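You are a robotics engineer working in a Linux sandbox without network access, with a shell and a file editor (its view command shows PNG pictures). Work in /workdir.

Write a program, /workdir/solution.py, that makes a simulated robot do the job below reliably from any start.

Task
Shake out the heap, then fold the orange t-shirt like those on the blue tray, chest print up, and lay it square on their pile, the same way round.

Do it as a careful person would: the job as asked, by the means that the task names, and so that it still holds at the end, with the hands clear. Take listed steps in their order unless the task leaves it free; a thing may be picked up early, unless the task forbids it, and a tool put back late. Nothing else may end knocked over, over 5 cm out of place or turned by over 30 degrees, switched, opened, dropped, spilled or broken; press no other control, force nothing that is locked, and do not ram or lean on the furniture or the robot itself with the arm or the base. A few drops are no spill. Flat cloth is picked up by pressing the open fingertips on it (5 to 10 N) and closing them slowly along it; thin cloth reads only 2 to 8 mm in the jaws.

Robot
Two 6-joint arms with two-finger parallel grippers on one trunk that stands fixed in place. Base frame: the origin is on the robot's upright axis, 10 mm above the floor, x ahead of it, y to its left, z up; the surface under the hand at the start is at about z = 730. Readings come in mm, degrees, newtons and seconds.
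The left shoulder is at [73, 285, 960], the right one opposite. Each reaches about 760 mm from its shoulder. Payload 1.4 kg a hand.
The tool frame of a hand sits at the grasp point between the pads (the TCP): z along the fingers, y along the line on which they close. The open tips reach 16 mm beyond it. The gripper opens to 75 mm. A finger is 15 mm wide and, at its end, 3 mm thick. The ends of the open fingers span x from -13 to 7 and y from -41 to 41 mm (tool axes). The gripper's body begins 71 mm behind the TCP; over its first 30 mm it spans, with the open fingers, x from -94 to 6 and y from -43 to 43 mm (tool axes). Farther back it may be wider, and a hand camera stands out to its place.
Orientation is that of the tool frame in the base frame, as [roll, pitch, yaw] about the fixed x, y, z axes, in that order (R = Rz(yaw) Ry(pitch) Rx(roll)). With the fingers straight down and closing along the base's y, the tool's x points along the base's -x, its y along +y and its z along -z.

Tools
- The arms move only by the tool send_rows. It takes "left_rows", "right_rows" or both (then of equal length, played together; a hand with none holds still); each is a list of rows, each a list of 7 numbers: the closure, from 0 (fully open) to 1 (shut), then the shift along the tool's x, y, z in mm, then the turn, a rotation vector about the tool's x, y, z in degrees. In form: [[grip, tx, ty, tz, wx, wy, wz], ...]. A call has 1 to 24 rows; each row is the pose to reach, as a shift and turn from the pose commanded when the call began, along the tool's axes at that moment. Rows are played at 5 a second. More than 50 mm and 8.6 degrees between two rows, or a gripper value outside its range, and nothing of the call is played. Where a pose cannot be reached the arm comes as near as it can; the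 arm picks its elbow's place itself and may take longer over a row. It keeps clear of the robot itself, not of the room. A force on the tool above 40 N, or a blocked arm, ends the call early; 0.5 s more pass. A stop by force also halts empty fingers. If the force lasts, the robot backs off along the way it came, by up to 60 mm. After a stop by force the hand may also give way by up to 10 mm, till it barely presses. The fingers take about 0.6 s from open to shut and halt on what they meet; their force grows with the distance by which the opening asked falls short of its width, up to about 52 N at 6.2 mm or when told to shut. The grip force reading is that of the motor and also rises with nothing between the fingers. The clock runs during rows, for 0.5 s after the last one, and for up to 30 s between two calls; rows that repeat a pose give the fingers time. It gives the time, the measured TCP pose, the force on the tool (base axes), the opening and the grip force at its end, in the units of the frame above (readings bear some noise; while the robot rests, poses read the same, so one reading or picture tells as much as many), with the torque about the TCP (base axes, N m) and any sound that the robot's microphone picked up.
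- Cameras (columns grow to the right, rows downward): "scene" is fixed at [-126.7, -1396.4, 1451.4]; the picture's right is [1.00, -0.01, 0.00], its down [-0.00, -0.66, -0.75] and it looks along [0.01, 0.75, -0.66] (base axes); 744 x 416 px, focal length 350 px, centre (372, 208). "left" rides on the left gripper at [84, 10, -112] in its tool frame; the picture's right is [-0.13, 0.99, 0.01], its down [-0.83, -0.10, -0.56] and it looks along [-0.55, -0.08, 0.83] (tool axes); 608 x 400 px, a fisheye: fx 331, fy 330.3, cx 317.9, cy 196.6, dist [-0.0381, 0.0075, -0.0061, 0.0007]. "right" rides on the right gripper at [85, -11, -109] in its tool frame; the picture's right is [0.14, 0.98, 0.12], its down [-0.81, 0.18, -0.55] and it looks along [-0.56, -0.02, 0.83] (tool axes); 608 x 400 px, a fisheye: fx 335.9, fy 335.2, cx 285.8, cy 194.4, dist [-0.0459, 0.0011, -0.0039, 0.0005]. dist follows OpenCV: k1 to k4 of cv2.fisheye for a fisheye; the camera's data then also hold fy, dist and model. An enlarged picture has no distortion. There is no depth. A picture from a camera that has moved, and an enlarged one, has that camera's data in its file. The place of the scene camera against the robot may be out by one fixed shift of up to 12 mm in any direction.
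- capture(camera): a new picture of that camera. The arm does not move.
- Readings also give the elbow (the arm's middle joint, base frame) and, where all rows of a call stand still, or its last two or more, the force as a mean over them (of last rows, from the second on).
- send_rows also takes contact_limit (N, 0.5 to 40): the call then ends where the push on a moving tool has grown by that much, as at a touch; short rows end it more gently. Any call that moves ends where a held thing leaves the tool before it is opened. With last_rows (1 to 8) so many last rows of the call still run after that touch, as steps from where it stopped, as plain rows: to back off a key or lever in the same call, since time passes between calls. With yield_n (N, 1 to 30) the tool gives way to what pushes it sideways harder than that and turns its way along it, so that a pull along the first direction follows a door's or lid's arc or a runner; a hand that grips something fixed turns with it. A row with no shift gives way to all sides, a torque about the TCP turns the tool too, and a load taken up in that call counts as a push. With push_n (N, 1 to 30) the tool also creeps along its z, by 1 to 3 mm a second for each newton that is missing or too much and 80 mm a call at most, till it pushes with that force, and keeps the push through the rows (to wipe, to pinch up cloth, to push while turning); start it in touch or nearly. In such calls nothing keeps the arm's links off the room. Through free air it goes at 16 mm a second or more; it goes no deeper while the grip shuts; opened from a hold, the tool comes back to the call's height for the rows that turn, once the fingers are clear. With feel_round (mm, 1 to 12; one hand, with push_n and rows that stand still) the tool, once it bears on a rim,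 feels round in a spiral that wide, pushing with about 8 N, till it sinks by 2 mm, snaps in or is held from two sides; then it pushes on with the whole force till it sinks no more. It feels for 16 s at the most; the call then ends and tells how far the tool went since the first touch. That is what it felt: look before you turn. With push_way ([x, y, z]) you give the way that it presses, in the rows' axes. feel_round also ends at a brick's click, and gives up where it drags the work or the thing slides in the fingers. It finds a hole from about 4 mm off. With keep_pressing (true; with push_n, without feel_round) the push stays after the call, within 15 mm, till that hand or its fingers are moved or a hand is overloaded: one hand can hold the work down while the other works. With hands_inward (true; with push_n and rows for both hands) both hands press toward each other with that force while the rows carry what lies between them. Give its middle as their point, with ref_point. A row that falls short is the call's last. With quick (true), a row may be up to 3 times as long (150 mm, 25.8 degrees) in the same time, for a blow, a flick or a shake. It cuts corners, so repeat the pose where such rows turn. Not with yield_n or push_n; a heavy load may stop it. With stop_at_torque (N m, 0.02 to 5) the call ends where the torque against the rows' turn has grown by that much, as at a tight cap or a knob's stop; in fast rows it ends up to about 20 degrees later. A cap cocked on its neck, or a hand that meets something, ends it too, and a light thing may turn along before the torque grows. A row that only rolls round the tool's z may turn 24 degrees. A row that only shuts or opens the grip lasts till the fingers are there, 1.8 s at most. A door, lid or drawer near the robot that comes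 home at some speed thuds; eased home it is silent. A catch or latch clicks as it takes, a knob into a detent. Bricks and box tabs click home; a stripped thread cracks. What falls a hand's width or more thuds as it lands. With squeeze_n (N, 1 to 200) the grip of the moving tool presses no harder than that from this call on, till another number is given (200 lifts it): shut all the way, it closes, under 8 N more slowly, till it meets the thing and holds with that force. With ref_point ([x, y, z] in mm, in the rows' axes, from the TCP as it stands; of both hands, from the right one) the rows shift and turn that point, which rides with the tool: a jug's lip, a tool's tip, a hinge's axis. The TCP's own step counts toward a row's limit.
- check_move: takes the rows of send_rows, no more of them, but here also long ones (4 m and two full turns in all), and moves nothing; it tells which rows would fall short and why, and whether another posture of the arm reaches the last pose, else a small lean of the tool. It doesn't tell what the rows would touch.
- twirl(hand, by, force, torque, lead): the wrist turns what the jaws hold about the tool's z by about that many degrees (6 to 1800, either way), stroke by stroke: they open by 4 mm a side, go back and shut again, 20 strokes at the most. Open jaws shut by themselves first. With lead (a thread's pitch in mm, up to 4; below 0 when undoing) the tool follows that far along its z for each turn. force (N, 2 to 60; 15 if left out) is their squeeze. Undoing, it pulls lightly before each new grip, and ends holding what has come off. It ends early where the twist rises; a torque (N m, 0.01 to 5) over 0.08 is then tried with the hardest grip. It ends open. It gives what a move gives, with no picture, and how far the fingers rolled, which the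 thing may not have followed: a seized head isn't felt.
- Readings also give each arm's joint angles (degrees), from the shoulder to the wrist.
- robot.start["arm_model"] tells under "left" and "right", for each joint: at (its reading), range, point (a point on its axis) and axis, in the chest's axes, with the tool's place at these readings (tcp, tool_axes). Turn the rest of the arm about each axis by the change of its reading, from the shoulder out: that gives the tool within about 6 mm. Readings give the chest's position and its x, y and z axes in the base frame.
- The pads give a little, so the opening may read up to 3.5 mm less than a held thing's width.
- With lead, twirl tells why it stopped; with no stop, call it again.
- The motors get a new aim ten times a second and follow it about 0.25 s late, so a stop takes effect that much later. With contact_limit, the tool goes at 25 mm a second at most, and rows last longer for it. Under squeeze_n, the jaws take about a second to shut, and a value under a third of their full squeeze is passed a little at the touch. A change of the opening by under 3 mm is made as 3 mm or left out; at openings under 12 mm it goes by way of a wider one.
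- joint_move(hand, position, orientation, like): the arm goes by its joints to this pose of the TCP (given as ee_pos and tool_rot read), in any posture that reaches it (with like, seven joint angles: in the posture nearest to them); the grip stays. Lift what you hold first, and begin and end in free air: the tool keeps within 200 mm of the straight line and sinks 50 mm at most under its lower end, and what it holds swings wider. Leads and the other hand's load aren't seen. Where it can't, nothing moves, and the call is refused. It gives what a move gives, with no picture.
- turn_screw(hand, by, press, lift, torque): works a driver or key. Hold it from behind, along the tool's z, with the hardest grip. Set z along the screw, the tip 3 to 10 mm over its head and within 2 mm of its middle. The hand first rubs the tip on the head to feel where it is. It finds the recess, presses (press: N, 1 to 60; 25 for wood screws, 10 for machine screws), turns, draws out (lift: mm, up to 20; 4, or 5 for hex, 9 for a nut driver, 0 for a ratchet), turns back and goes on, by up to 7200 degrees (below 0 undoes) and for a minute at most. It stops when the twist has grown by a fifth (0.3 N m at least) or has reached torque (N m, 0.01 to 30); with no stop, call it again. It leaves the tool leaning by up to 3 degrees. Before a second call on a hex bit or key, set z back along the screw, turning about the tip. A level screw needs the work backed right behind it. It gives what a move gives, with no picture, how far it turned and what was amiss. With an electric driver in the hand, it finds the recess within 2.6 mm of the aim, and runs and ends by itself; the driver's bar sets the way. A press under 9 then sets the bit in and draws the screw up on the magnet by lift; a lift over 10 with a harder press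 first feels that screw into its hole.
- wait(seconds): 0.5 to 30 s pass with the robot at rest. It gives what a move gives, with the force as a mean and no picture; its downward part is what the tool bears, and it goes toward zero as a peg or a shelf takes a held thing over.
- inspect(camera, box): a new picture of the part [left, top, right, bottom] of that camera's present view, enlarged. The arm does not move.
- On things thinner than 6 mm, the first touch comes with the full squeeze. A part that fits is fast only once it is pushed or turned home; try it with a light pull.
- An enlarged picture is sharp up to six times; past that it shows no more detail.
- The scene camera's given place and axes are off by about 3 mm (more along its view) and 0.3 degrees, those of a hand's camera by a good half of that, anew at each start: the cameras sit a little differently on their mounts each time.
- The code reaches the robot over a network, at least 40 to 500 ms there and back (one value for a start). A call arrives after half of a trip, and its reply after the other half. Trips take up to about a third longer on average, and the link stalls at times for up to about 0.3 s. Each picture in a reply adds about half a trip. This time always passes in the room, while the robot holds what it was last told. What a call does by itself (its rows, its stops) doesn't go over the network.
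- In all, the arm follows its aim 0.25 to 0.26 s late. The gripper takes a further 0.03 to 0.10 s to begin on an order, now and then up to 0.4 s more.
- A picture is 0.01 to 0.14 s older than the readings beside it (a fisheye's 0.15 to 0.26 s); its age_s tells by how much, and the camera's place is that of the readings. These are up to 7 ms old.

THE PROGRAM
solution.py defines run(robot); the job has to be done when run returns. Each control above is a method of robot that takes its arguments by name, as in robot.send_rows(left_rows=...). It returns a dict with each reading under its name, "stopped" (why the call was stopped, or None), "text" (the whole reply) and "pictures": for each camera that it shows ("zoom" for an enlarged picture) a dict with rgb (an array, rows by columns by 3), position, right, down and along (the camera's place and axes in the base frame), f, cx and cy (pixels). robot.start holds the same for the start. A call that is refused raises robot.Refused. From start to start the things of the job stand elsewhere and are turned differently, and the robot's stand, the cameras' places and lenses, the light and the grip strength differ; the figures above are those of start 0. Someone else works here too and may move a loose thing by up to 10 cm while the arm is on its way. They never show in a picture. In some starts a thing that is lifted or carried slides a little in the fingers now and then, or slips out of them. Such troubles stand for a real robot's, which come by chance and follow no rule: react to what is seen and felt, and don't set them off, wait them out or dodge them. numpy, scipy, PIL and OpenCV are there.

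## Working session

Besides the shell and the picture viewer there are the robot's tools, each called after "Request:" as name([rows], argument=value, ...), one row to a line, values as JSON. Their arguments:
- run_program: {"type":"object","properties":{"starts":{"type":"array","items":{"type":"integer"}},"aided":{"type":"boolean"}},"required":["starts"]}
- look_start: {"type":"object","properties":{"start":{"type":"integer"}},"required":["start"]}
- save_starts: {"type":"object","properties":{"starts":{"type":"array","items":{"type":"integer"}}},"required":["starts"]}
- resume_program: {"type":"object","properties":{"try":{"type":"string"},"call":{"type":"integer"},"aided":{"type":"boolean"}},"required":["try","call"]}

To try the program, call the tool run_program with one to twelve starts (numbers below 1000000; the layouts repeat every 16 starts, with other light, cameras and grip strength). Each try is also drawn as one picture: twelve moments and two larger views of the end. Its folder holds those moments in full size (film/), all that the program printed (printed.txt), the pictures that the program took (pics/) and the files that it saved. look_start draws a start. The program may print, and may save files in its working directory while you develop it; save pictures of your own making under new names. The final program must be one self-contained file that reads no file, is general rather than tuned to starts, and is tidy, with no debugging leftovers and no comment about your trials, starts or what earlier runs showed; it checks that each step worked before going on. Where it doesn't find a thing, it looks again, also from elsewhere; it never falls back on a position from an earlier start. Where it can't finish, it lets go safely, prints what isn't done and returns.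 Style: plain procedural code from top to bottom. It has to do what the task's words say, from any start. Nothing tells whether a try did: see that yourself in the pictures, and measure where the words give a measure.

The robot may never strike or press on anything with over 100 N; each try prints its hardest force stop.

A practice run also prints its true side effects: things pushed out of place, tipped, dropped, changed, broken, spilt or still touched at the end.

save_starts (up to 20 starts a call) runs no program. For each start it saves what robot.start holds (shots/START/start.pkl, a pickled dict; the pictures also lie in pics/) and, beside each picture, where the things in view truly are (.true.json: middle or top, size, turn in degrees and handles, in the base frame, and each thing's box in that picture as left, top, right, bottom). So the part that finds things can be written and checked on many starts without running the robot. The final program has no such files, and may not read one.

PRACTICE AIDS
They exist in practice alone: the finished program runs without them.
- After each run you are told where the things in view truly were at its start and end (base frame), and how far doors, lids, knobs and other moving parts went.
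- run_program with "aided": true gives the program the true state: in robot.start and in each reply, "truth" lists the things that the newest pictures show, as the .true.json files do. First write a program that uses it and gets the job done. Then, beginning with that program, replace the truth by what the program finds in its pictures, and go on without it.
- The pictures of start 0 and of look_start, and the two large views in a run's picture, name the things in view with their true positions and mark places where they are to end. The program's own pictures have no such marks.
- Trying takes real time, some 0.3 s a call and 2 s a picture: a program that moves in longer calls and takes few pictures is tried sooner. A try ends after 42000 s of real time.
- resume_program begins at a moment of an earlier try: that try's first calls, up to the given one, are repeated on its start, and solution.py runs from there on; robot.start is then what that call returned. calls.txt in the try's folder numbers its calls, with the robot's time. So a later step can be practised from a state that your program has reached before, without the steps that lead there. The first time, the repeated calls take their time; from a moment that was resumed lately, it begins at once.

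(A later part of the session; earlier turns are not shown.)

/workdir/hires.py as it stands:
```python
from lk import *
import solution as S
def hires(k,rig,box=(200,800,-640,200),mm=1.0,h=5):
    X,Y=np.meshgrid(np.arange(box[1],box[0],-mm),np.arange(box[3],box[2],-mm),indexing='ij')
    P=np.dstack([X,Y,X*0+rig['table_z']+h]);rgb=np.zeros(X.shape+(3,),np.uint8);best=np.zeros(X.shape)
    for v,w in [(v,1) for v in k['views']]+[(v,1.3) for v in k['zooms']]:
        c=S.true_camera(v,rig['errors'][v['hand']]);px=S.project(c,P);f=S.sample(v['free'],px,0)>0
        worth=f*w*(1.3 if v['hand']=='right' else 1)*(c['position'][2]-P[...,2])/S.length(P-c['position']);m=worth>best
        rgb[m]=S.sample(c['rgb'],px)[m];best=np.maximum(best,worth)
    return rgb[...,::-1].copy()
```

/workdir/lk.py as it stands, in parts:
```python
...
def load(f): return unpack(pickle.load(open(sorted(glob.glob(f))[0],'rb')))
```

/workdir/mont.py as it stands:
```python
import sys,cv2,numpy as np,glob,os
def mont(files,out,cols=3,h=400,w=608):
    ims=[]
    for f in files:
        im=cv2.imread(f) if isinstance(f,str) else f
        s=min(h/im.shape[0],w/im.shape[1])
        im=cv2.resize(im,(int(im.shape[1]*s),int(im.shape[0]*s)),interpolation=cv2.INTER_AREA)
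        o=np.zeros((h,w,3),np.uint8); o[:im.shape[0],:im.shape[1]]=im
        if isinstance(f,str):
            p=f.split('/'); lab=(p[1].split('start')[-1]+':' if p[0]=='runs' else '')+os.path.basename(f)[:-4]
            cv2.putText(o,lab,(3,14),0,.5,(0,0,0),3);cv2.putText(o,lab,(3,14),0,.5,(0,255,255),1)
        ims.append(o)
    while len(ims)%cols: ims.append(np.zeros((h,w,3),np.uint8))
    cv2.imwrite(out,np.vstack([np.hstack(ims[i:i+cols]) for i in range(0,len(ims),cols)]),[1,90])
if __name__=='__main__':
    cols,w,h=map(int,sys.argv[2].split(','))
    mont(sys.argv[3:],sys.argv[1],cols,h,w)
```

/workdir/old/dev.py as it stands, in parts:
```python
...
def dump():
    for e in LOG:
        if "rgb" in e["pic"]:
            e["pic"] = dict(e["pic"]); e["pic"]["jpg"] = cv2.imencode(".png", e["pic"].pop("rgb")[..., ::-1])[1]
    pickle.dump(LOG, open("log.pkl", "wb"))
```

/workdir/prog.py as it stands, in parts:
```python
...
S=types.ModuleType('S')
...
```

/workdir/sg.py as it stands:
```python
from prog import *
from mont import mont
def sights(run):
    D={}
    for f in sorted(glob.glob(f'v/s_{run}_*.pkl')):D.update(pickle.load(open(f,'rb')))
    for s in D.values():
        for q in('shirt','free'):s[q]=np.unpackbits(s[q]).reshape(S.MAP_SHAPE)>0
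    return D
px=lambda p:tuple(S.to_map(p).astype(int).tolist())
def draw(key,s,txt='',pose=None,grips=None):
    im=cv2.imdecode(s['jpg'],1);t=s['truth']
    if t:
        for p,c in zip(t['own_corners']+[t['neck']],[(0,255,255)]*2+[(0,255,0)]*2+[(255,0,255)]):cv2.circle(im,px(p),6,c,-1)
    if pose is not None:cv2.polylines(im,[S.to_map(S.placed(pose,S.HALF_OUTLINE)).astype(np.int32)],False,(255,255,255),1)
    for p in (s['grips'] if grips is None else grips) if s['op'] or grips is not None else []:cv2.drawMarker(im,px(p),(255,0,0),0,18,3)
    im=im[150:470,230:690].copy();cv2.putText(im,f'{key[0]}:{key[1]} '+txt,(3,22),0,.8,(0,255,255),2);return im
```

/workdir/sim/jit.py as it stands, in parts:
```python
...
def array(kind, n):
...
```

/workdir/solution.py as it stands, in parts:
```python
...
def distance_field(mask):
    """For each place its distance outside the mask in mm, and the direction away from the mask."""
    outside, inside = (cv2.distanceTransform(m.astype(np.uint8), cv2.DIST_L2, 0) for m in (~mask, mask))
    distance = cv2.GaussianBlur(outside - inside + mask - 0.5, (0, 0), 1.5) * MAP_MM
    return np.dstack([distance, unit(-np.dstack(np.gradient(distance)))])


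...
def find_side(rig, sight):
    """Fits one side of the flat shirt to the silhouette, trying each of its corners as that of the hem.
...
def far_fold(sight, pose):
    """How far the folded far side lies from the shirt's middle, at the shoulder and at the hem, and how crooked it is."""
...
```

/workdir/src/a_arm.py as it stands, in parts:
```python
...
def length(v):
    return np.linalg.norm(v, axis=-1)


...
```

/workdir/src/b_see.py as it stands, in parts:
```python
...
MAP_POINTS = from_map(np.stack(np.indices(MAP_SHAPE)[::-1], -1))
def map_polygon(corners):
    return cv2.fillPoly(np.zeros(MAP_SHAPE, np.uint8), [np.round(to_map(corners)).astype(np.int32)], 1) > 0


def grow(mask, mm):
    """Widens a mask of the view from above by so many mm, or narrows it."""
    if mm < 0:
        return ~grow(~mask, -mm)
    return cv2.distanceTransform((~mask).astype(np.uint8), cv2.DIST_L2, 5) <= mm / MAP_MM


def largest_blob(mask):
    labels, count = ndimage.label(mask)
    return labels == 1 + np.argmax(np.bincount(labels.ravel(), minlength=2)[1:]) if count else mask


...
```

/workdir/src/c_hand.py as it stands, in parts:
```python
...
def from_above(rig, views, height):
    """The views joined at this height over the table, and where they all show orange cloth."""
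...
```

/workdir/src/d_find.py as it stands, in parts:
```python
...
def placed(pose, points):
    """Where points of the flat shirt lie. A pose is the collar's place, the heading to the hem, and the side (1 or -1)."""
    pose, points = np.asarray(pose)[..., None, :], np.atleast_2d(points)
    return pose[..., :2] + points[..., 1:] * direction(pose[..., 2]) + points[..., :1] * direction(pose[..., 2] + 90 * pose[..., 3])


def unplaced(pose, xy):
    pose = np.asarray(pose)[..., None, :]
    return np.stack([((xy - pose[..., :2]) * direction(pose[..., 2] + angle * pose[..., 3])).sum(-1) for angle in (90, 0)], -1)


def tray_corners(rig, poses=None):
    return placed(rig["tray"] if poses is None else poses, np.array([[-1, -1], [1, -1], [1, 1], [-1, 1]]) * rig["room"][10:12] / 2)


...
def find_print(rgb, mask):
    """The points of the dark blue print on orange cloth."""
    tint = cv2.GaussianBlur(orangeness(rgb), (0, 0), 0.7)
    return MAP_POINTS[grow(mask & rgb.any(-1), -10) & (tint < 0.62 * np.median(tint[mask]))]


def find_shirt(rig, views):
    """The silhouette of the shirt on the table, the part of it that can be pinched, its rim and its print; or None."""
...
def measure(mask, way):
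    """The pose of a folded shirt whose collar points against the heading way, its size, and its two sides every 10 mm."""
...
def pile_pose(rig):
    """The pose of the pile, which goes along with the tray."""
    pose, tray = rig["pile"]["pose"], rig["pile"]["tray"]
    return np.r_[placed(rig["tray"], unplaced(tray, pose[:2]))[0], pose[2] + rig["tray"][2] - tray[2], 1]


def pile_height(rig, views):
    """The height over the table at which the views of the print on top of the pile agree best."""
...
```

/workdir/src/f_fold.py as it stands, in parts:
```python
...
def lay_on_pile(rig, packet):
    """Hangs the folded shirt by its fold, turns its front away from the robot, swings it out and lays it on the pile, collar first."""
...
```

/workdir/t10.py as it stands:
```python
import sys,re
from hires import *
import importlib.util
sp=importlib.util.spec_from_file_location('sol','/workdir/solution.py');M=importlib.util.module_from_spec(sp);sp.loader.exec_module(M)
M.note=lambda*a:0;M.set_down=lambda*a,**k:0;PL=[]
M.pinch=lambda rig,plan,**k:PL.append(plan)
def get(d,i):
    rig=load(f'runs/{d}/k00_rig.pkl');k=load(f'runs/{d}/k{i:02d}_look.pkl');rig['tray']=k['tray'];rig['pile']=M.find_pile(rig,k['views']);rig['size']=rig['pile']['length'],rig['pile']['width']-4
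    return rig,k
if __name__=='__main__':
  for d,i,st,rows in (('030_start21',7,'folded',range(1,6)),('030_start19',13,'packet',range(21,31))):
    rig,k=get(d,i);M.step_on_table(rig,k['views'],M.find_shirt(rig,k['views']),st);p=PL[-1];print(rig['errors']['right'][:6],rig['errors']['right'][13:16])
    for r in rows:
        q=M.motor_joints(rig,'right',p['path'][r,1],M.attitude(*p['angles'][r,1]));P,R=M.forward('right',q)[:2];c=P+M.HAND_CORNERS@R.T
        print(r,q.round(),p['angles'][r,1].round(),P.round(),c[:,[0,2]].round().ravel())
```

View /workdir/v/m.jpg

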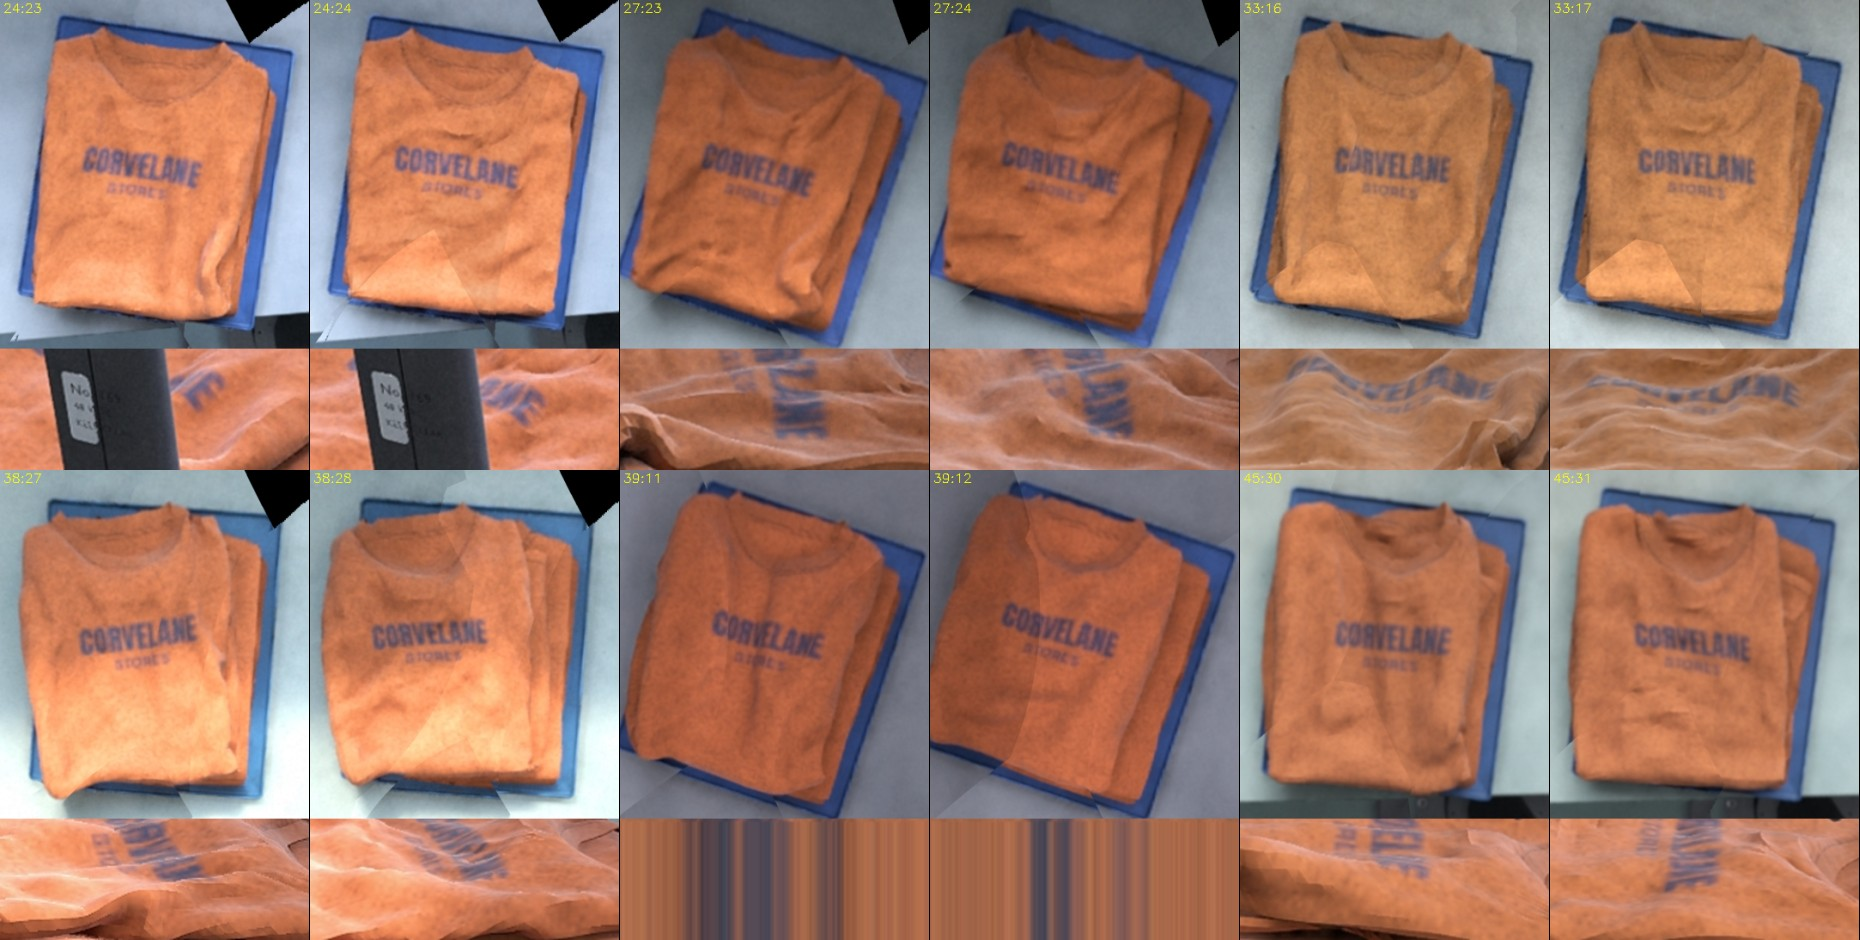

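```bash
cd /workdir && ls old runs/030_start16 runs/031_start39 | head -70 | tr '\n' ' '; echo; grep -n "def play" -A48 src/a_arm.py
```

```text
old: base.py cal0.py cal1.py dev.py e1.py e2.py probes src_ctx10 src_ctx5 src_ctx6 src_ctx7 src_ctx8 src_ctx9 t1.py t2.py v1 v2 v3  runs/030_start16: calls.txt film film.png k00_rig.pkl k01_look.pkl k02_look.pkl k03_look.pkl k04_look.pkl k05_look.pkl k06_look.pkl k07_look.pkl k08_look.pkl k09_look.pkl k10_look.pkl k11_look.pkl k12_look.pkl k13_look.pkl k14_look.pkl k15_look.pkl k16_look.pkl k17_look.pkl k18_look.pkl k19_look.pkl log.txt pics printed.txt solution.py  runs/031_start39: calls.txt film film.png k00_rig.pkl k01_look.pkl k02_look.pkl k03_look.pkl k04_look.pkl k05_look.pkl k06_look.pkl k07_look.pkl k08_look.pkl k09_look.pkl k10_look.pkl k11_look.pkl k12_look.pkl k13_look.pkl k14_look.pkl k15_look.pkl k16_look.pkl 
223:def play(rig, plans):
224-    """Plays rows of six joint angles and a closure, for one hand or both."""
225-    count = max(len(plan) for plan in plans.values())
226-    plans = {hand: np.array([rig["aim"][hand], *plan, *[plan[-1]] * (count - len(plan))]) for hand, plan in plans.items()}
227-    sizes = [max(step_size(hand, plan[i], plan[i + 1]) for hand, plan in plans.items()) for i in range(count)]
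228-    times = []
229-    for i in range(count):
230-        parts = 2 if len(plans) == 2 and sizes[i] > 0.4 and arm_gap(plans["left"][i + 1], plans["right"][i]) < 8 else 1
231-        while any(step_size(hand, a, b) > 2.95 for hand, plan in plans.items() for a, b in itertools.pairwise(np.linspace(*plan[i:i + 2], parts + 1))):
232-            parts += 1
233-        times += list(np.linspace(i, i + 1, parts + 1)[1:])
234-    for first in range(0, len(times), 24):
235-        rows = {}
236-        for hand, plan in plans.items():
237-            p0, R0 = forward(hand, rig["aim"][hand])[:2]
238-            rows[hand + "_rows"] = []
239-            for row in np.stack([np.interp(times[first:first + 24], range(count + 1), column) for column in plan.T], 1):
240-                p, R = forward(hand, row)[:2]
241-                spin = Rotation.from_matrix(R0.T @ R).as_rotvec(degrees=True)
242-                rows[hand + "_rows"].append(np.r_[np.clip(row[6], 0, 1), (p - p0) @ R0, spin].tolist())
243-                rig["aim"][hand] = row
244-        reply = rig["reply"] = rig["robot"].send_rows(quick=bool(max(sizes) > 1), squeeze_n=SQUEEZE, **rows)
245-        if reply["stopped"] or "short by" in reply["text"]:
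246-            for hand in plans:
247-                width = reply[hand + "_grip_width"]
248-                rig["aim"][hand][6] = 1 if width < 20 else 1 - width / 75
249-            hold_still(rig)
250-            raise Trouble(f"a move ended early ({reply['stopped'] or 'it fell short'})")
251-
252-
253-def joint_path(hand, start, goal, pace=1.6):
254-    steps = np.linspace(start[:6], goal[:6], 9)
255-    count = int(8 * max(step_size(hand, a, b) for a, b in zip(steps, steps[1:])) / pace) + 1
256-    count = max(count, int(np.abs(goal[:6] - start[:6]).max() / 20) + 1)
257-    return [np.r_[q, goal[6]] for q in np.linspace(start[:6], goal[:6], count + 1)[1:]]
258-
259-
260-def go(rig, goals, rest=0):
261-    """Moves the joints straight to their goals (six angles and a closure for each hand)."""
262-    plans = {hand: joint_path(hand, rig["aim"][hand], np.asarray(goal, float)) for hand, goal in goals.items()}
263-    play(rig, {hand: plan + plan[-1:] * rest for hand, plan in plans.items()})
264-
265-
266-def plan_attitudes(rig, hands, path, wish, firmness, stiffness):
267-    """Yaw, tilt and side along a path that keep all margins, change smoothly and stay near the wish; and their cost."""
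268-    count = 3 * len(hands)
269-    steps = np.kron(np.diff(np.eye(len(path)), axis=0), np.eye(count))
270-    twists = np.kron(np.eye(len(path))[5:-4] - np.eye(len(path))[4], np.diag([stiffness, stiffness, 0] * len(hands)))
271-    smooth, pull = 0.03 * steps.T @ steps, np.diag(firmness.ravel() ** 2) + twists.T @ twists
```

```bash
cd /workdir && for d in 030_start16 030_start18 030_start23 031_start24 031_start38 031_start39; do echo $d; grep -A5 "PLAN lay_on_pile" runs/$d/log.txt | grep -v TEXT | cut -c1-230 | head -6; done; diff old/src_ctx10/f_fold.py src/f_fold.py | grep -i -E "trail|lift|flip|across" | cut -c1-220
```

```text
030_start16
PLAN lay_on_pile 31 -1.0 4 108 [ 341.9 -104.7  731.5  495.  -103.6  731.5] [  6.1  31.1 -12.2   5.4   4.5 -11.5] [258.7 389.5 791.5 244.2 204.3 791.5] [-79.8  15.7   8.7 -36.1   3.4  25.2]
[400.5 +4.3 w3/4632] send_rows n9 Q  l: [334.  -76.1 919.7] F[ 1.  -1.2  2.1] g58.0/0.1 r: [491.  -82.5 914.7] F[-1.   0.2  0.5] g57.7/0.2
[405.1 +4.6 w160/4792] send_rows n19 Q  l: [ 343.8 -103.9  756.2] F[-0.3  1.2  8.6] g5.3/47.3 r: [501.9 -89.4 753.7] F[-6.4 -1.1  9.9] g6.7/44.1
[410.7 +5.6 w263/5055] send_rows n24 Q  l: [295.9 375.4 801. ] F[-0.2 -0.4  0.1] g35.6/0.1 r: [295.8 202.8 811.9] F[0.6 0.6 0.9] g36.1/0.1
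[412.7 +2.0 w71/5126] send_rows n7 Q  l: [285.6 399.  970.3] F[-2.5  0.  -2.8] g35.6/0.0 r: [241.4 180.3 973.6] F[-0.5 -2.1 -1.2] g36.1/0.1
STATE laid [495.5 425.3  -5.5   1. ] calls 276
030_start18
PLAN lay_on_pile 31 -1.0 4 108 [ 339.4 -102.2  739.8  486.3 -113.2  739.8] [-12.   29.  -12.2  -8.   -0.7 -11.5] [241.3 361.8 799.5 247.7 181.8 799.5] [-83.7  16.6  10.7 -38.3   1.6  30.3]
[594.7 +5.7 w3/6321] send_rows n10 Q  l: [327.7 -74.  935.8] F[ 1.5 -1.8  0.1] g58.2/0.1 r: [490.8 -92.7 925.2] F[3.3 0.9 0.3] g57.9/0.1
[599.0 +4.3 w110/6431] send_rows n13 Q  l: [ 336.6 -100.8  765.7] F[-0.3  1.8  9.8] g5.8/41.9 r: [ 494.  -101.9  759.1] F[-3.7 -0.3  7.5] g6.7/45.0
[604.8 +5.8 w193/6623] send_rows n24 Q  l: [282.6 357.9 812.6] F[ 0.1 -0.9  0.3] g36.0/0.1 r: [285.3 194.7 822.4] F[-0.4 -0.1  0.1] g36.2/0.1
[606.9 +2.1 w42/6665] send_rows n6 Q  l: [259.4 379.6 989. ] F[ 0.9 -1.3 -1.8] g36.0/0.1 r: [233.5 167.8 991. ] F[ 1.   0.8 -1.6] g36.2/0.0
[610.8 +3.9 w3/6668] send_rows n15 Q  l: [ 502.3  307.1 1174.7] F[ 0.4 -0.7  2.1] g0.0/30.6 r: [ 503.5 -304.7 1177.2] F[-5.2 -2.1 -5.4] g0.0/17.9
030_start23
PLAN lay_on_pile 31 1.0 4 108 [ 379.8  -75.3  733.5  531.2 -101.1  733.5] [ -0.1  45.3 -12.2   2.3  10.1 -11.6] [379.5 358.6 793.1 322.4 181.3 793.1] [-85.5  29.4  41.  -48.5   9.8  37.3]
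[503.3 +4.6 w3/6195] send_rows n9 Q  l: [381.8 -37.  907.8] F[ 0.  -0.2  1.6] g58.2/0.0 r: [530.3 -79.3 926.7] F[-7.1 -3.  -2.2] g57.6/0.1
[507.9 +4.6 w125/6320] send_rows n13 Q  l: [387.8 -65.4 748. ] F[ 0.8  0.6 10.5] g6.4/40.3 r: [542.1 -89.9 757.3] F[-1.3  0.4  7.8] g7.0/33.7
[513.5 +5.6 w194/6514] send_rows n24 Q  l: [413.1 332.6 793.5] F[0.4 0.7 1. ] g35.7/0.2 r: [362.3 177.7 815.3] F[-0.5 -0.9  0.2] g36.2/0.0
[515.5 +2.0 w38/6552] send_rows n7 Q  l: [391.7 366.8 963.5] F[ 0.9 -0.2 -2.3] g35.7/0.0 r: [307.7 164.9 979.1] F[ 0.5  3.1 -0.5] g36.2/0.1
[519.4 +3.9 w3/6555] send_rows n16 Q  l: [ 499.6  306.9 1176.7] F[-1.3  0.9 -1.5] g0.0/0.0 r: [ 506.4 -309.  1176.9] F[-1.5 -0.2 -1.7] g0.0/44.6
031_start24
PLAN lay_on_pile 31 2.0 4 108 [ 365.1  -95.8  733.7  510.3 -114.6  733.7] [  1.4  37.  -12.1   2.9   6.3 -11.7] [243.1 404.4 793.4 217.8 227.  793.4] [-76.5  16.6   8.9 -37.9   9.3  11.9]
[663.7 +4.8 w2/5300] send_rows n9 Q  l: [349.1 -62.5 926.3] F[ 0.9 -0.9  0.3] g58.0/0.1 r: [508.5 -99.9 921.9] F[-7.3 -3.9 -2.8] g57.4/0.1
[668.0 +4.3 w65/5365] send_rows n13 Q  l: [355.2 -94.9 757.2] F[0.1 0.8 8.6] g6.1/45.3 r: [ 521.3 -110.4  756.3] F[-6.4 -2.4  8.8] g7.9/39.7
[673.6 +5.6 w127/5492] send_rows n24 Q  l: [279.3 396.6 807.4] F[ 0.3 -1.1  1.3] g35.8/0.1 r: [273.3 222.4 815.3] F[ 0.2 -0.8  1. ] g35.5/0.1
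[675.8 +2.2 w33/5526] send_rows n7 Q  l: [262.6 422.1 977.9] F[-1.4 -1.7 -1. ] g35.8/0.0 r: [216.9 195.  974.5] F[ 1.3  1.6 -0.8] g35.5/0.2
STATE laid [447.1 361.8   5.6   1. ] calls 417
031_start38
PLAN lay_on_pile 31 -2.0 4 108 [ 370.7 -102.3  742.5  502.1 -116.   742.5] [  3.4  46.2 -12.2  -5.   -0.1 -11.4] [293.2 378.8 802.3 283.3 214.4 802.3] [-72.4  29.6  27.1 -42.6   8.   44.1]
[871.1 +5.4 w2/6307] send_rows n10 Q  l: [365.  -66.8 915.7] F[-1.   2.7  0.5] g57.7/0.1 r: [508.9 -88.7 937.5] F[3.6 1.6 1.4] g58.1/0.1
[875.9 +4.8 w77/6384] send_rows n13 Q  l: [371.6 -91.1 753.8] F[-0.4  1.8  9. ] g7.4/33.2 r: [ 510.3 -103.7  769.8] F[-1.7 -1.8  9.3] g9.0/39.9
[881.7 +5.8 w107/6490] send_rows n24 Q  l: [338.9 364.  815.4] F[-0.6 -0.2  0.7] g35.5/0.0 r: [312.  236.7 855.5] F[-0.3  0.4  0.9] g36.3/0.1
[883.8 +2.1 w33/6523] send_rows n7 Q  l: [326.5 385.8 982.1] F[-1.6 -1.7 -2. ] g35.5/0.0 r: [ 264.7  199.2 1010.4] F[-0.6 -0.9 -2.5] g36.3/0.0
STATE laid [502.2 409.4  -9.7   1. ] calls 493
031_start39
PLAN lay_on_pile 31 0.0 4 108 [ 381.9  -84.4  734.3  528.3 -105.2  734.3] [  2.   45.4 -12.2   4.6   8.5 -11.6] [370.2 364.9 794.1 314.  193.3 794.1] [-84.4  28.5  39.9 -47.    9.7  35.9]
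[340.2 +5.5 w2/2394] send_rows n9 Q  l: [376.2 -42.6 909.5] F[ 2.1 -1.8  1.3] g58.1/0.1 r: [521.3 -83.3 925.6] F[3.9 1.7 0.4] g58.4/0.1
[345.0 +4.8 w95/2489] send_rows n13 Q  l: [386.7 -71.6 749.7] F[0.6 0.6 8.1] g5.8/34.7 r: [539.5 -95.8 755.5] F[2.5 1.6 8.1] g7.1/35.1
[350.8 +5.8 w145/2634] send_rows n24 Q  l: [406.5 344.5 794.2] F[ 0.5 -0.2  0.3] g36.2/0.1 r: [356.  191.9 818.7] F[ 1.1  1.2 -1. ] g36.4/0.0
[353.0 +2.2 w41/2675] send_rows n7 Q  l: [376.  374.4 961.9] F[-0.9 -1.2 -2.2] g36.2/0.0 r: [299.1 172.6 982.5] F[-0.6 -0.4 -2.3] g36.4/0.0
STATE laid [562.  293.5  -8.8   1. ] calls 203
<     trail = [at_height(placed(pile["pose"], np.c_[-across - [7, -7], [end - ahead] * 2]), rig["table_z"] + PILE_HEIGHT + rise * hang) for ahead, rise in TRAIL]
>     trail = [at_height(placed(pile["pose"], np.c_[-across - [16, 2], [end - ahead] * 2]), rig["table_z"] + PILE_HEIGHT + rise * hang) for ahead, rise in TRAIL]
```

```bash
cd /workdir && export OMP_NUM_THREADS=1 && sed -n 195,203p runs/031_start39/calls.txt | cut -c1-200; grep -n DRIFT old/src_ctx10/f_fold.py | head -2; cat > t14.py <<'E'
from t10 import *
import glob,pickle
from multiprocessing import Pool
def one(a):
    d,i,e=a
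    rig,k=get(d,i);s=M.find_shirt(rig,k['views']);pk=M.measure(s['shirt'],90.);t=k['truth']['orange t-shirt']
    out=dict(d=d,i=i,pk=pk,t0=t,pile=rig['pile'],e=e,after=[])
    for j in (i+1,i+2):
        try:k=load(f'{d}/k{j:02d}_look.pkl') if 0 else load(f'runs/{d}/k{j:02d}_look.pkl')
        except Exception: continue
        rig['tray']=k['tray'];h=M.pile_height(rig,k['views'])
        o=dict(T=k['truth'],pose=M.pile_pose(rig),h=h,tray=k['tray'],corners=M.tray_corners(rig))
        for z in (20,35,54,h):
            rgb,cloth=M.from_above(rig,k['views'],z);o['h' if z is h else z]=(cv2.imencode('.png',rgb)[1],np.packbits(cloth))
        o['height']=h
        out['after'].append(o)
    return out
J=[]
for d in sorted(glob.glob('runs/03[01]_start*')):
    for s in open(d+'/log.txt').read().split('STATE ')[1:]:
        m=re.search(r'PLAN lay_on_pile[^\[]*'+r'\[([^\]]*)\] ?'*4,s)
        if m and '19' not in d:J.append((d[5:],int(re.search(r'LOOK (\d+)',s)[1]),[np.array(m[q].split(),float).reshape(2,3) for q in(1,2,3,4)]))
with Pool(6) as p:R=p.map(one,J)
pickle.dump(R,open('v/lay.pkl','wb'))
E
time python t14.py; nproc
```

```text
195 333.2 s capture
196 334.7 s send_rows
197 334.9 s capture
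198 335.4 s capture
199 336.3 s inspect
200 340.2 s send_rows
201 345.0 s send_rows
202 350.8 s send_rows
203 353.0 s send_rows
6:FRICTION, DRIFT = 0.5, 21.0
68:    way += [(top, 0, 280), ((top + goal + radius) / 2, DRIFT / 2, 280)]
1
real	0m35.941s
user	1m5.335s
sys	0m4.062s
```

```bash
cd /workdir && export OMP_NUM_THREADS=1 && cat > t15.py <<'E'
from t10 import *
import pickle
R=pickle.load(open('v/lay.pkl','rb'))
f=lambda a:' '.join('%4d,%3d'%tuple(x) for x in np.atleast_2d(a))
for r in R:
    pk=r['pk'];t=r['t0'];u=lambda p,q:M.unplaced(p,np.atleast_2d(q)[:,:2])
    a=r['after'][0];t1=a['T']['orange t-shirt'];P=a['pose'];hc=u(P,r['e'][2]).mean(0)
    n0=u(pk['pose'],t['neck'])[0];n1=u(P,t1['neck'])[0]*[-1,1]+[hc[0],0]
    h0=u(pk['pose'],t['own_corners']);h1=u(P,t1['own_corners'])*[-1,1]+[hc[0],0]
    print(r['d'][:3],r['d'][9:],'w%d L%d'%(pk['width'],pk['length']),'neck',f(n0),'->',f(n1),'d %3d'%(n1-n0)[0],'| hem',f(h0[:2]),'d',f((h1-h0)[:2]),'| sl d',f((h1-h0)[2:]),'| pile',(P[2]-a['tray'][2]-180).round(1)%360,'w%d'%r['pile']['width'],'h',a['height'])
E
python t15.py
```

```text
030 16 w273 L335 neck   -2, 13 ->    3,  1 d   6 | hem   34,  5  -31, 14 d   88, 22   -1, 20 | sl d   -5,-13   47,-51 | pile 1.1 w270 h 65.0
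030 18 w267 L329 neck    2, 14 ->  -24,  2 d -26 | hem   39,  1  -39,  4 d   39,  7  -34, 22 | sl d  -45,-21   19,-23 | pile 0.9 w271 h 65.0
030 20 w262 L331 neck    0, 11 ->   -6, -9 d  -7 | hem   51, 13  -25, 13 d   33, 12  -44, -1 | sl d  -25,-26   25,-40 | pile 0.3 w271 h 69.0
030 23 w273 L328 neck    0, 10 ->   -8,  3 d  -8 | hem   61,  5  -19,  9 d   87, 36  -56, 24 | sl d  -26,-14   46,-34 | pile 0.0 w271 h 77.0
030 25 w265 L333 neck    1, 12 ->   -4,  4 d  -6 | hem   53, 34  -24, 33 d   72,  0   -4, 21 | sl d  -29,-18   34,-33 | pile 0.9 w271 h 67.0
030 28 w266 L335 neck    3,  6 ->    0, -9 d  -4 | hem   46, 17  -53, 11 d   39, 20    4, 26 | sl d  -39,-23   24,-23 | pile 0.7 w271 h 67.0
030 29 w280 L343 neck   -2, 16 ->    2,  3 d   4 | hem  117, 96  -56, 41 d    7,-41   -1, 24 | sl d  -34,-29   41,-23 | pile 359.5 w275 h 65.0
031 24 w266 L329 neck    0,  9 ->    0,  4 d   0 | hem   26, 12  -64,  7 d   83, 24   18, 29 | sl d  -24,-18   34,-27 | pile 0.6 w274 h 57.0
031 26 w272 L324 neck   25, 16 ->    6,  8 d -18 | hem   11,  5  -55, 24 d   66, -4  -16, -2 | sl d  -27,-16   21,-21 | pile 1.0 w271 h 69.0
031 27 w259 L325 neck   11, 14 ->   26, 13 d  14 | hem   26, 11  -46, 21 d   80, 28   25, 17 | sl d  -41,-20   63,-21 | pile 0.0 w272 h 63.0
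031 33 w251 L336 neck   16,  9 ->   27, -8 d  10 | hem   46, 32  -38, 33 d   53, 12  -27,  9 | sl d   -3,-23   11,-30 | pile 0.4 w270 h 79.0
031 35 w262 L330 neck    8,  9 ->   -4, 10 d -12 | hem   30, 11  -32,  6 d   62, 31    2, 47 | sl d   -6,  7   26,-23 | pile 0.2 w271 h 67.0
031 37 w252 L326 neck    9, 12 ->   27, 11 d  17 | hem   35,  5  -48, 14 d   71, 28   23, 24 | sl d  -30,-15   26,-12 | pile 0.3 w271 h 75.0
031 38 w252 L330 neck   23,  9 ->   50,  2 d  27 | hem   52, 26  -57, 24 d   85, 51   -7, 33 | sl d  -64,-49   60,-44 | pile 0.8 w268 h 69.0
031 39 w267 L330 neck   20,  7 ->   31, -6 d  11 | hem   54, 20  -87, 29 d   93, 51   27, 35 | sl d  -47,-16   36,-29 | pile 0.3 w272 h 61.0
031 45 w265 L338 neck    6, 16 ->   19,  2 d  13 | hem   56, 30  -51, 40 d   67, 34  -34, 28 | sl d  -46,-27   34, -9 | pile 0.1 w273 h 57.0
031 47 w268 L332 neck    9, 14 ->   14, 11 d   4 | hem   45,  7  -69,  5 d   76, 31   15, 31 | sl d  -31,-13   37,-21 | pile 0.8 w272 h 61.0
```

```bash
cd /workdir && export OMP_NUM_THREADS=1 && cat > t16.py <<'E'
from sg import *
f=lambda a:' '.join('%4d,%3d'%tuple(x) for x in np.atleast_2d(a))
u=lambda p,q:S.unplaced(p,np.atleast_2d(q)[:,:2])
for run in('030','031'):
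    D=sights(run);keys=list(D)
    for j,key in enumerate(keys):
        s=D[key]
        if s['state']=='packet' and D[keys[j-1]]['state']=='strip':
            o=f'{run} {key[0]}:{key[1]} ';jj=j
            while D[keys[jj]]['state']!='folded':jj-=1
            q=D[keys[jj]];q['field']=S.distance_field(q['shirt']);pose,sh=S.find_side(q['rig'],q);far,cr=S.far_fold(q,pose)
            o+='far %d,%d n%s'%(*far,f(u(pose,q['truth']['neck'])))
            for kk in keys[jj+1:j+1]:
                q=D[kk];m=S.measure(q['shirt'],90.);w=np.diff(m['sides'],axis=0)[0]
                o+=' | %s w%d/%d/%d n%s'%(q['state'][0],w[:4].mean(),m['width'],w[-4:].mean(),f(u(m['pose'],q['truth']['neck'])))+' %d'%m['pose'][2]
            print(o)
E
python t16.py; diff old/src_ctx10/f_fold.py src/f_fold.py | cut -c1-200 | head -20; diff runs/030_start16/solution.py runs/031_start39/solution.py | grep -E "^[<>].*(far|FAR|size|fold_near)" | cut -c1-200
```

```text
030 16:13 far 133,144 n   5, 16 | s w261/257/264 n   9, 13 95 | s w253/255/252 n  10, 12 85 | p w277/271/265 n   0, 13 90
030 18:16 far 129,122 n   8, 19 | s w254/252/248 n  13, 13 95 | s w247/252/247 n  11,  8 82 | p w267/268/264 n   3, 14 85
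030 19:11 far 128,133 n  -2, 18 | s w249/250/248 n  -1, 11 93 | s w237/252/252 n   6, 14 86 | p w247/248/263 n   7, 14 90
030 20:11 far 137,127 n  -3, 22 | s w251/250/231 n   6, 13 91 | s w249/249/242 n   8, 10 81 | p w267/262/261 n   0, 11 87
030 23:16 far 132,130 n  -4, 21 | s w259/258/251 n   1, 12 82 | s w255/260/247 n   6, 12 82 | p w273/272/268 n   0, 10 80
030 25:15 far 141,123 n  -4, 20 | s w252/248/244 n  14, 13 91 | s w244/247/237 n  13,  8 81 | p w272/266/263 n   1, 12 86
030 28:16 far 128,134 n   1, 16 | s w255/258/247 n   1, 10 89 | s w248/258/250 n   8,  7 81 | p w265/267/271 n   2,  6 85
030 29:15 far 150,116 n -11, 31 | s w260/257/240 n  10, 17 90 | s w254/259/256 n   9, 12 81 | p w269/279/280 n   0, 17 84
031 24:21 far 134,127 n   3, 18 | s w259/259/258 n  13, 10 94 | s w249/255/258 n  13, 11 83 | p w272/266/267 n   0,  9 82
031 26:23 far 136,130 n   5, 22 | s w260/262/256 n  10, 13 89 | s w256/260/247 n  11, 12 82 | p w265/274/283 n  23, 15 81
031 27:21 far 132,135 n  -2, 26 | s w259/254/235 n   3, 16 89 | s w249/253/251 n   8, 14 81 | p w255/260/265 n  12, 14 83
031 39:9 far 134,138 n  12, 14 | s w257/254/259 n  32, 15 83 | s w256/258/262 n  35, 13 82 | p w265/267/270 n  20,  7 82
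031 33:14 far 122,119 n  16, 18 | s w244/244/242 n  17,  9 89 | s w236/244/236 n  13,  9 81 | p w249/251/258 n  16, 10 86
031 35:13 far 134,141 n   0, 17 | s w259/256/252 n   5,  9 92 | s w255/256/250 n   7,  8 87 | p w262/262/267 n   8, 10 89
031 37:29 far 129,126 n  -1, 22 | s w254/249/238 n   3, 13 84 | s w245/247/240 n   9, 11 81 | p w253/253/256 n   9, 12 83
031 38:25 far 128,129 n  14, 14 | s w245/250/248 n  18,  4 91 | s w244/249/245 n  24,  9 84 | p w250/252/257 n  23, 10 84
031 45:27 far 118,132 n  18, 28 | s w242/250/248 n  13, 12 90 | s w246/254/245 n  15, 14 82 | p w256/266/268 n   6, 16 82
031 47:14 far 153,139 n  -9, 24 | s w266/266/253 n  12, 11 91 | s w263/267/258 n  11, 12 81 | p w267/269/285 n   9, 14 82
6c6
< FRICTION, DRIFT = 0.5, 21.0
---
> FRICTION, DRIFT = 0.5, 9.0
31c31
<     sleeve = candidates[np.argmax(np.minimum(table_coordinates(rig, candidates)[:, 0], 24))]
---
>     sleeve = candidates[np.argmax(np.minimum(table_coordinates(rig, candidates)[:, 0], 24) + np.minimum(candidates[:, 0], TRUNK[0] + 50))]
87,88c87,88
<         pushes.append((costs[last], path[:last + 2], np.r_[yaws[0], yaws[:last + 1]] - 90 * side))
<     _, path, ways = min(pushes, key=lambda push: push[0])
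---
>         pushes.append((costs[last], path[:last + 2], np.r_[yaws[0], yaws[:last + 1]] - 90 * side, poses[2 * last // 3]))
>     _, path, ways, on_its_way = min(pushes, key=lambda push: push[0])
92c92
<     rows = [*range(5, len(path) + 4), -5, -5, -5]
---
>     rig["tray"], rows = on_its_way, [*range(5, len(path) + 4), -5, -5, -5]
139c139
<     trail = [at_height(placed(pile["pose"], np.c_[-across - [7, -7], [end - ahead] * 2]), rig["table_z"] + PILE_HEIGHT + rise * hang) for ahead, rise in TRAIL]
```

```bash
cd /workdir && export OMP_NUM_THREADS=1 && cat > t17.py <<'E'
from t10 import *
from mont import mont
ims=[]
for d,i,h in(('031_start39',10,36),('031_start24',22,36),('031_start33',15,36),('031_start24',24,50)):
    rig,k=get(d,min(i,22));k=load(f'runs/{d}/k{i:02d}_look.pkl');x,y=k['tray'][:2].round();k['views']=[v for v in k['views'] if v['hand']=='left']
    im=hires(k,rig,(x-240,x+240,y-220,y+220),1,h);px=lambda p:np.c_[y+220-p[:,1],x+240-p[:,0]].astype(np.int32)
    p=rig['pile'];w,L=p['width']/2,p['length'];cv2.polylines(im,[px(M.placed(p['pose'],[[-w,0],[w,0],[w,L],[-w,L]]))],True,(255,255,255),1)
    print(d,p['width'],L,p['sides'][:,::3].round())
    for n,c in(('folded orange t-shirt',(0,255,0)),('folded orange t-shirt2',(255,255,0)),('orange t-shirt',(255,0,255))):
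        for q in px(np.array(k['truth'][n]['corners']+[k['truth'][n]['centre']])):cv2.circle(im,tuple(q.tolist()),3,c,-1)
    ims.append(im)
cv2.imwrite('v/m.jpg',np.hstack(ims))
E
python t17.py
```

```text
031_start39 272.60840620569724 340.541589508859 [[-143. -142. -140. -139. -136. -136. -135. -135. -134.]
 [ 143.  142.  140.  140.  137.  136.  133.  135.  135.]]
031_start24 274.9225531809026 341.19299492413023 [[-145. -144. -143. -141. -137. -136. -133. -133. -134.]
 [ 145.  143.  142.  141.  138.  137.  135.  132.  134.]]
031_start33 270.5591353953335 340.6629099993685 [[-141. -141. -139. -137. -136. -135. -134. -133. -132.]
 [ 142.  140.  140.  139.  135.  135.  132.  134.  135.]]
031_start24 274.9225531809026 341.19299492413023 [[-145. -144. -143. -141. -137. -136. -133. -133. -134.]
 [ 145.  143.  142.  141.  138.  137.  135.  132.  134.]]
```

View /workdir/v/m.jpg

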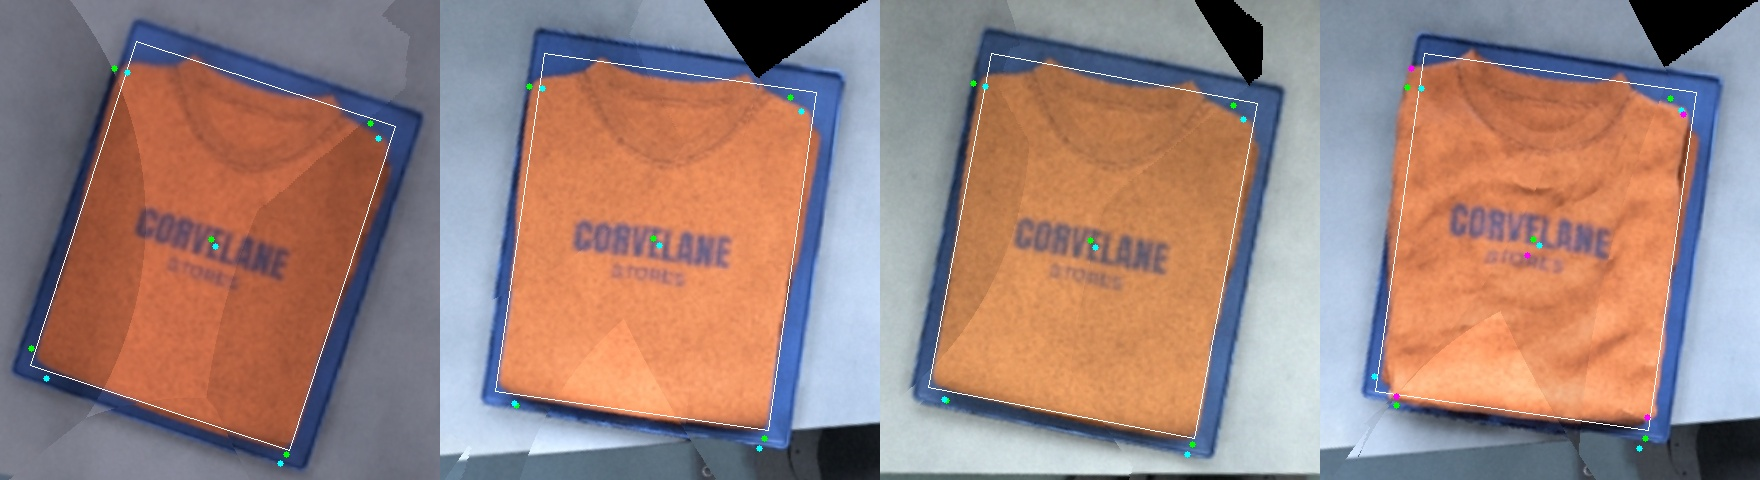

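```bash
cd /workdir && export OMP_NUM_THREADS=1 && cat > t18.py <<'E'
from t10 import *
import pickle
R=pickle.load(open('v/lay.pkl','rb'))
f=lambda a:' '.join('%4d,%3d'%tuple(x) for x in np.atleast_2d(a))
u=lambda p,q:M.unplaced(p,np.atleast_2d(q)[:,:2])
def un(x):return cv2.imdecode(x[0],-1),np.unpackbits(x[1]).reshape(M.MAP_SHAPE)>0
X=[]
for r in R:
  for a in r['after']:
    P=a['pose'];t=a['T']['orange t-shirt']
    rgb,cloth=un(a[54]);st=M.largest_blob(M.grow(M.grow(cloth&un(a[35])[1]&M.grow(M.map_polygon(a['corners']),100),-4),4))
    ac,dn=M.unplaced(P,M.MAP_POINTS[st]).T
    ov=np.array([(-ac[m].min(),ac[m].max()) for m in(dn<120,(dn>120)&(dn<230),dn>230)])-r['pile']['width']/2-[[7],[3],[-2]]
    L=M.unplaced(P,M.find_print(un(a['h'])[0],st));L=L[M.length((L-np.median(L,0))/[110,40])<1];L0=r['pile']['print'];L0=L0[M.length((L0-np.median(L0,0))/[110,40])<1]
    sl=np.degrees(np.polyfit(*L.T,1)[0]-np.polyfit(*L0.T,1)[0])
    c=u(P,t['corners']);c=np.array(sorted(c,key=lambda p:(p[1]>170,p[0]>0)));n=u(P,t['neck'])[0]
    print(r['d'][:3],r['d'][9:],'h%d'%a['height'],'neck',f(n),'c',f(c),'| ov',f(ov),'| print',f(L.mean(0)),f(L0.mean(0)),'%.1f'%sl)
    X.append([n[0],c[:2,0].mean(),ov[0,1]-ov[0,0],L.mean(0)[0]-L0.mean(0)[0],sl])
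X=np.array(X)
for y in(0,1):
  for cols in([2],[3],[3,4],[2,3],[2,3,4]):
    A=np.c_[X[:,cols],np.ones(len(X))];b=np.linalg.lstsq(A,X[:,y],rcond=None)[0];print(y,cols,b.round(2).tolist(),(A@b-X[:,y]).std().round(1))
E
python t18.py
```

```text
030 16 h65 neck  -29,  1 c -152, 10  103, 13 -138,346   95,330 | ov   38,-25   41,-24   26,-27 | print  -24,167   -3,170 1.0
030 16 h71 neck  -36,  4 c -160, 11   96, 24 -152,345   85,340 | ov   42,-25   44,-24   36,-29 | print  -39,170   -3,170 1.6
030 18 h65 neck   23,  2 c -108,  4  152, 14 -111,333  140,329 | ov   -5, 16   -1, 17   -2, 13 | print   24,157   -4,168 3.6
030 18 h65 neck   22,  2 c -109,  4  151, 14 -112,333  139,329 | ov   -4, 15   -1, 16   -1, 12 | print   24,157   -4,168 3.6
030 20 h69 neck    7, -9 c -126,  6  143,  4 -105,335  124,329 | ov   -2, 10    0,  3   -1,  4 | print   18,156   -4,167 2.4
030 20 h71 neck    3, -2 c -126, 14  139,  6 -105,335  144,320 | ov    0,  8    0, 12    0, 16 | print   19,162   -4,167 -0.3
030 23 h77 neck    8,  3 c -146, 25  141, 17 -118,340  125,323 | ov    6,  4    9,  6    8,  0 | print   18,165   -4,166 4.7
030 23 h77 neck    6,  2 c -148, 25  139, 16 -118,340  125,322 | ov    7,  4   10,  7    8,  1 | print   17,164   -4,166 4.5
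030 25 h67 neck    4,  4 c -148, 34  136, 19 -109,343  131,328 | ov   12,  0   10,  0    0,  1 | print   10,172   -3,168 2.8
030 25 h61 neck    5, 11 c -162, 44  139, 24 -114,343  137,332 | ov   15,  2   16,  3    1,  6 | print    8,174   -3,168 3.4
030 28 h67 neck    0, -9 c -120,  4  113,  0 -104,346  121,319 | ov    0, 11    2,  0    0,  1 | print    2,166   -5,170 1.1
030 28 h67 neck    0,-10 c -120,  3  113, -1 -105,345  121,318 | ov    0, 11    0,  1    0,  1 | print    4,165   -5,170 1.0
030 29 h65 neck    0,  3 c -132,  9  132, 12 -116,353  125,336 | ov    2, -1    9,  0    8,  0 | print    0,154   -4,170 0.9
030 29 h61 neck   -5,  8 c -136, 16  126, 15 -116,356  132,344 | ov    9, -2   14,  1   11,  7 | print   -3,161   -4,170 0.8
031 24 h57 neck   -9,  4 c -145, 14  124, 15 -121,349  117,324 | ov    4,  0    4,  1    2,  0 | print  -14,159   -5,172 0.6
031 24 h55 neck  -13,  8 c -148, 15  127, 22 -116,342  134,327 | ov    8,  0    8,  1    2,  4 | print  -10,159   -5,172 2.2
031 26 h69 neck  -17,  8 c -159, 22  143, 20 -135,330  127,318 | ov   16,  0   16,  1   13,  0 | print   -9,172   -4,170 0.6
031 26 h55 neck  -19,  9 c -163, 25  142, 20 -134,330  134,327 | ov   19,  0   18,  2   13,  6 | print   -7,172   -4,170 0.5
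031 27 h63 neck  -35, 13 c -164, 34   99, 10 -129,346  112,314 | ov   27,  0   23,  0   11,  0 | print  -17,164   -4,169 -1.8
031 27 h53 neck  -47, 17 c -171, 39   91, 21 -128,343  134,305 | ov   34,  0   35,  0   21,  1 | print  -28,163   -4,169 -1.8
031 33 h79 neck  -37, -8 c -149, 11   97, -9 -117,341  121,318 | ov   12,  0   12,  0    0,  0 | print   -1,154   -3,170 -3.7
031 33 h69 neck  -42, -5 c -156, 15   95, -2 -117,342  129,320 | ov   16, -2   16,  0    3,  2 | print   -7,155   -3,170 -4.0
031 35 h67 neck   -4, 10 c -139, 15  119, 22 -118,353  108,328 | ov    7,  0    9,  0    9,  0 | print   -7,172   -4,170 2.9
031 35 h67 neck   -8, 12 c -161, 30  125, 30 -121,348  133,332 | ov   14,  0   16,  0   11,  2 | print   -9,171   -4,170 2.3
031 37 h75 neck  -36, 11 c -156, 28   95, 10 -116,356  111,319 | ov   14, -1   13,  0    2,  0 | print  -17,160   -3,171 -6.8
031 37 h55 neck  -52, 16 c -168, 36   86, 15 -117,356  120,324 | ov   23, -1   27,  0   14,  0 | print  -28,164   -3,171 -7.4
031 38 h69 neck  -59,  2 c -174, 30   70, -6 -117,359  120,321 | ov   30,  0   34,  2   22,  1 | print  -20,157   -5,169 -9.3
031 38 h59 neck  -81,  2 c -181, 26   58,  1 -130,347  109,315 | ov   36,  2   43,  4   38,  3 | print   -9,276   -5,169 -1.3
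031 39 h61 neck  -42, -6 c -163, 23   98,  9 -134,342  114,309 | ov   26, -3   27, -1   30, -2 | print  -10,156   -5,168 -3.1
031 39 h63 neck  -57, -4 c -173, 12   84, 18 -149,341   81,336 | ov   37, -2   42, -1   43,  1 | print  -32,156   -5,168 -1.5
031 45 h57 neck  -30,  2 c -153, 15   80, -1 -129,353  110,324 | ov   15, -2   23, -1   21, -1 | print    1,158   -4,171 -2.7
031 45 h55 neck  -41,  8 c -164, 17   68, -1 -133,353  120,325 | ov   25, -2   25, -1   26, -1 | print   -9,164   -4,171 0.8
031 47 h61 neck  -22, 11 c -155, 23  125, 28 -129,355  113,324 | ov   18,  0   19,  2   10,  0 | print  -20,179   -2,172 -1.6
031 47 h59 neck  -30, 17 c -159, 24  117, 25 -128,347  139,320 | ov   23,  1   24,  1   13,  7 | print  -16,175   -2,172 0.1
0 [2] [0.93, -5.76] 16.5
0 [3] [1.14, -18.47] 16.1
0 [3, 4] [0.76, 3.55, -18.58] 12.7
0 [2, 3] [0.46, 0.68, -12.02] 15.3
0 [2, 3, 4] [0.65, 0.06, 4.03, -9.51] 10.6
1 [2] [0.76, -6.49] 12.7
1 [3] [0.87, -16.86] 13.5
1 [3, 4] [0.62, 2.37, -16.94] 11.8
1 [2, 3] [0.51, 0.36, -9.85] 12.3
1 [2, 3, 4] [0.64, -0.07, 2.84, -8.08] 9.5
```

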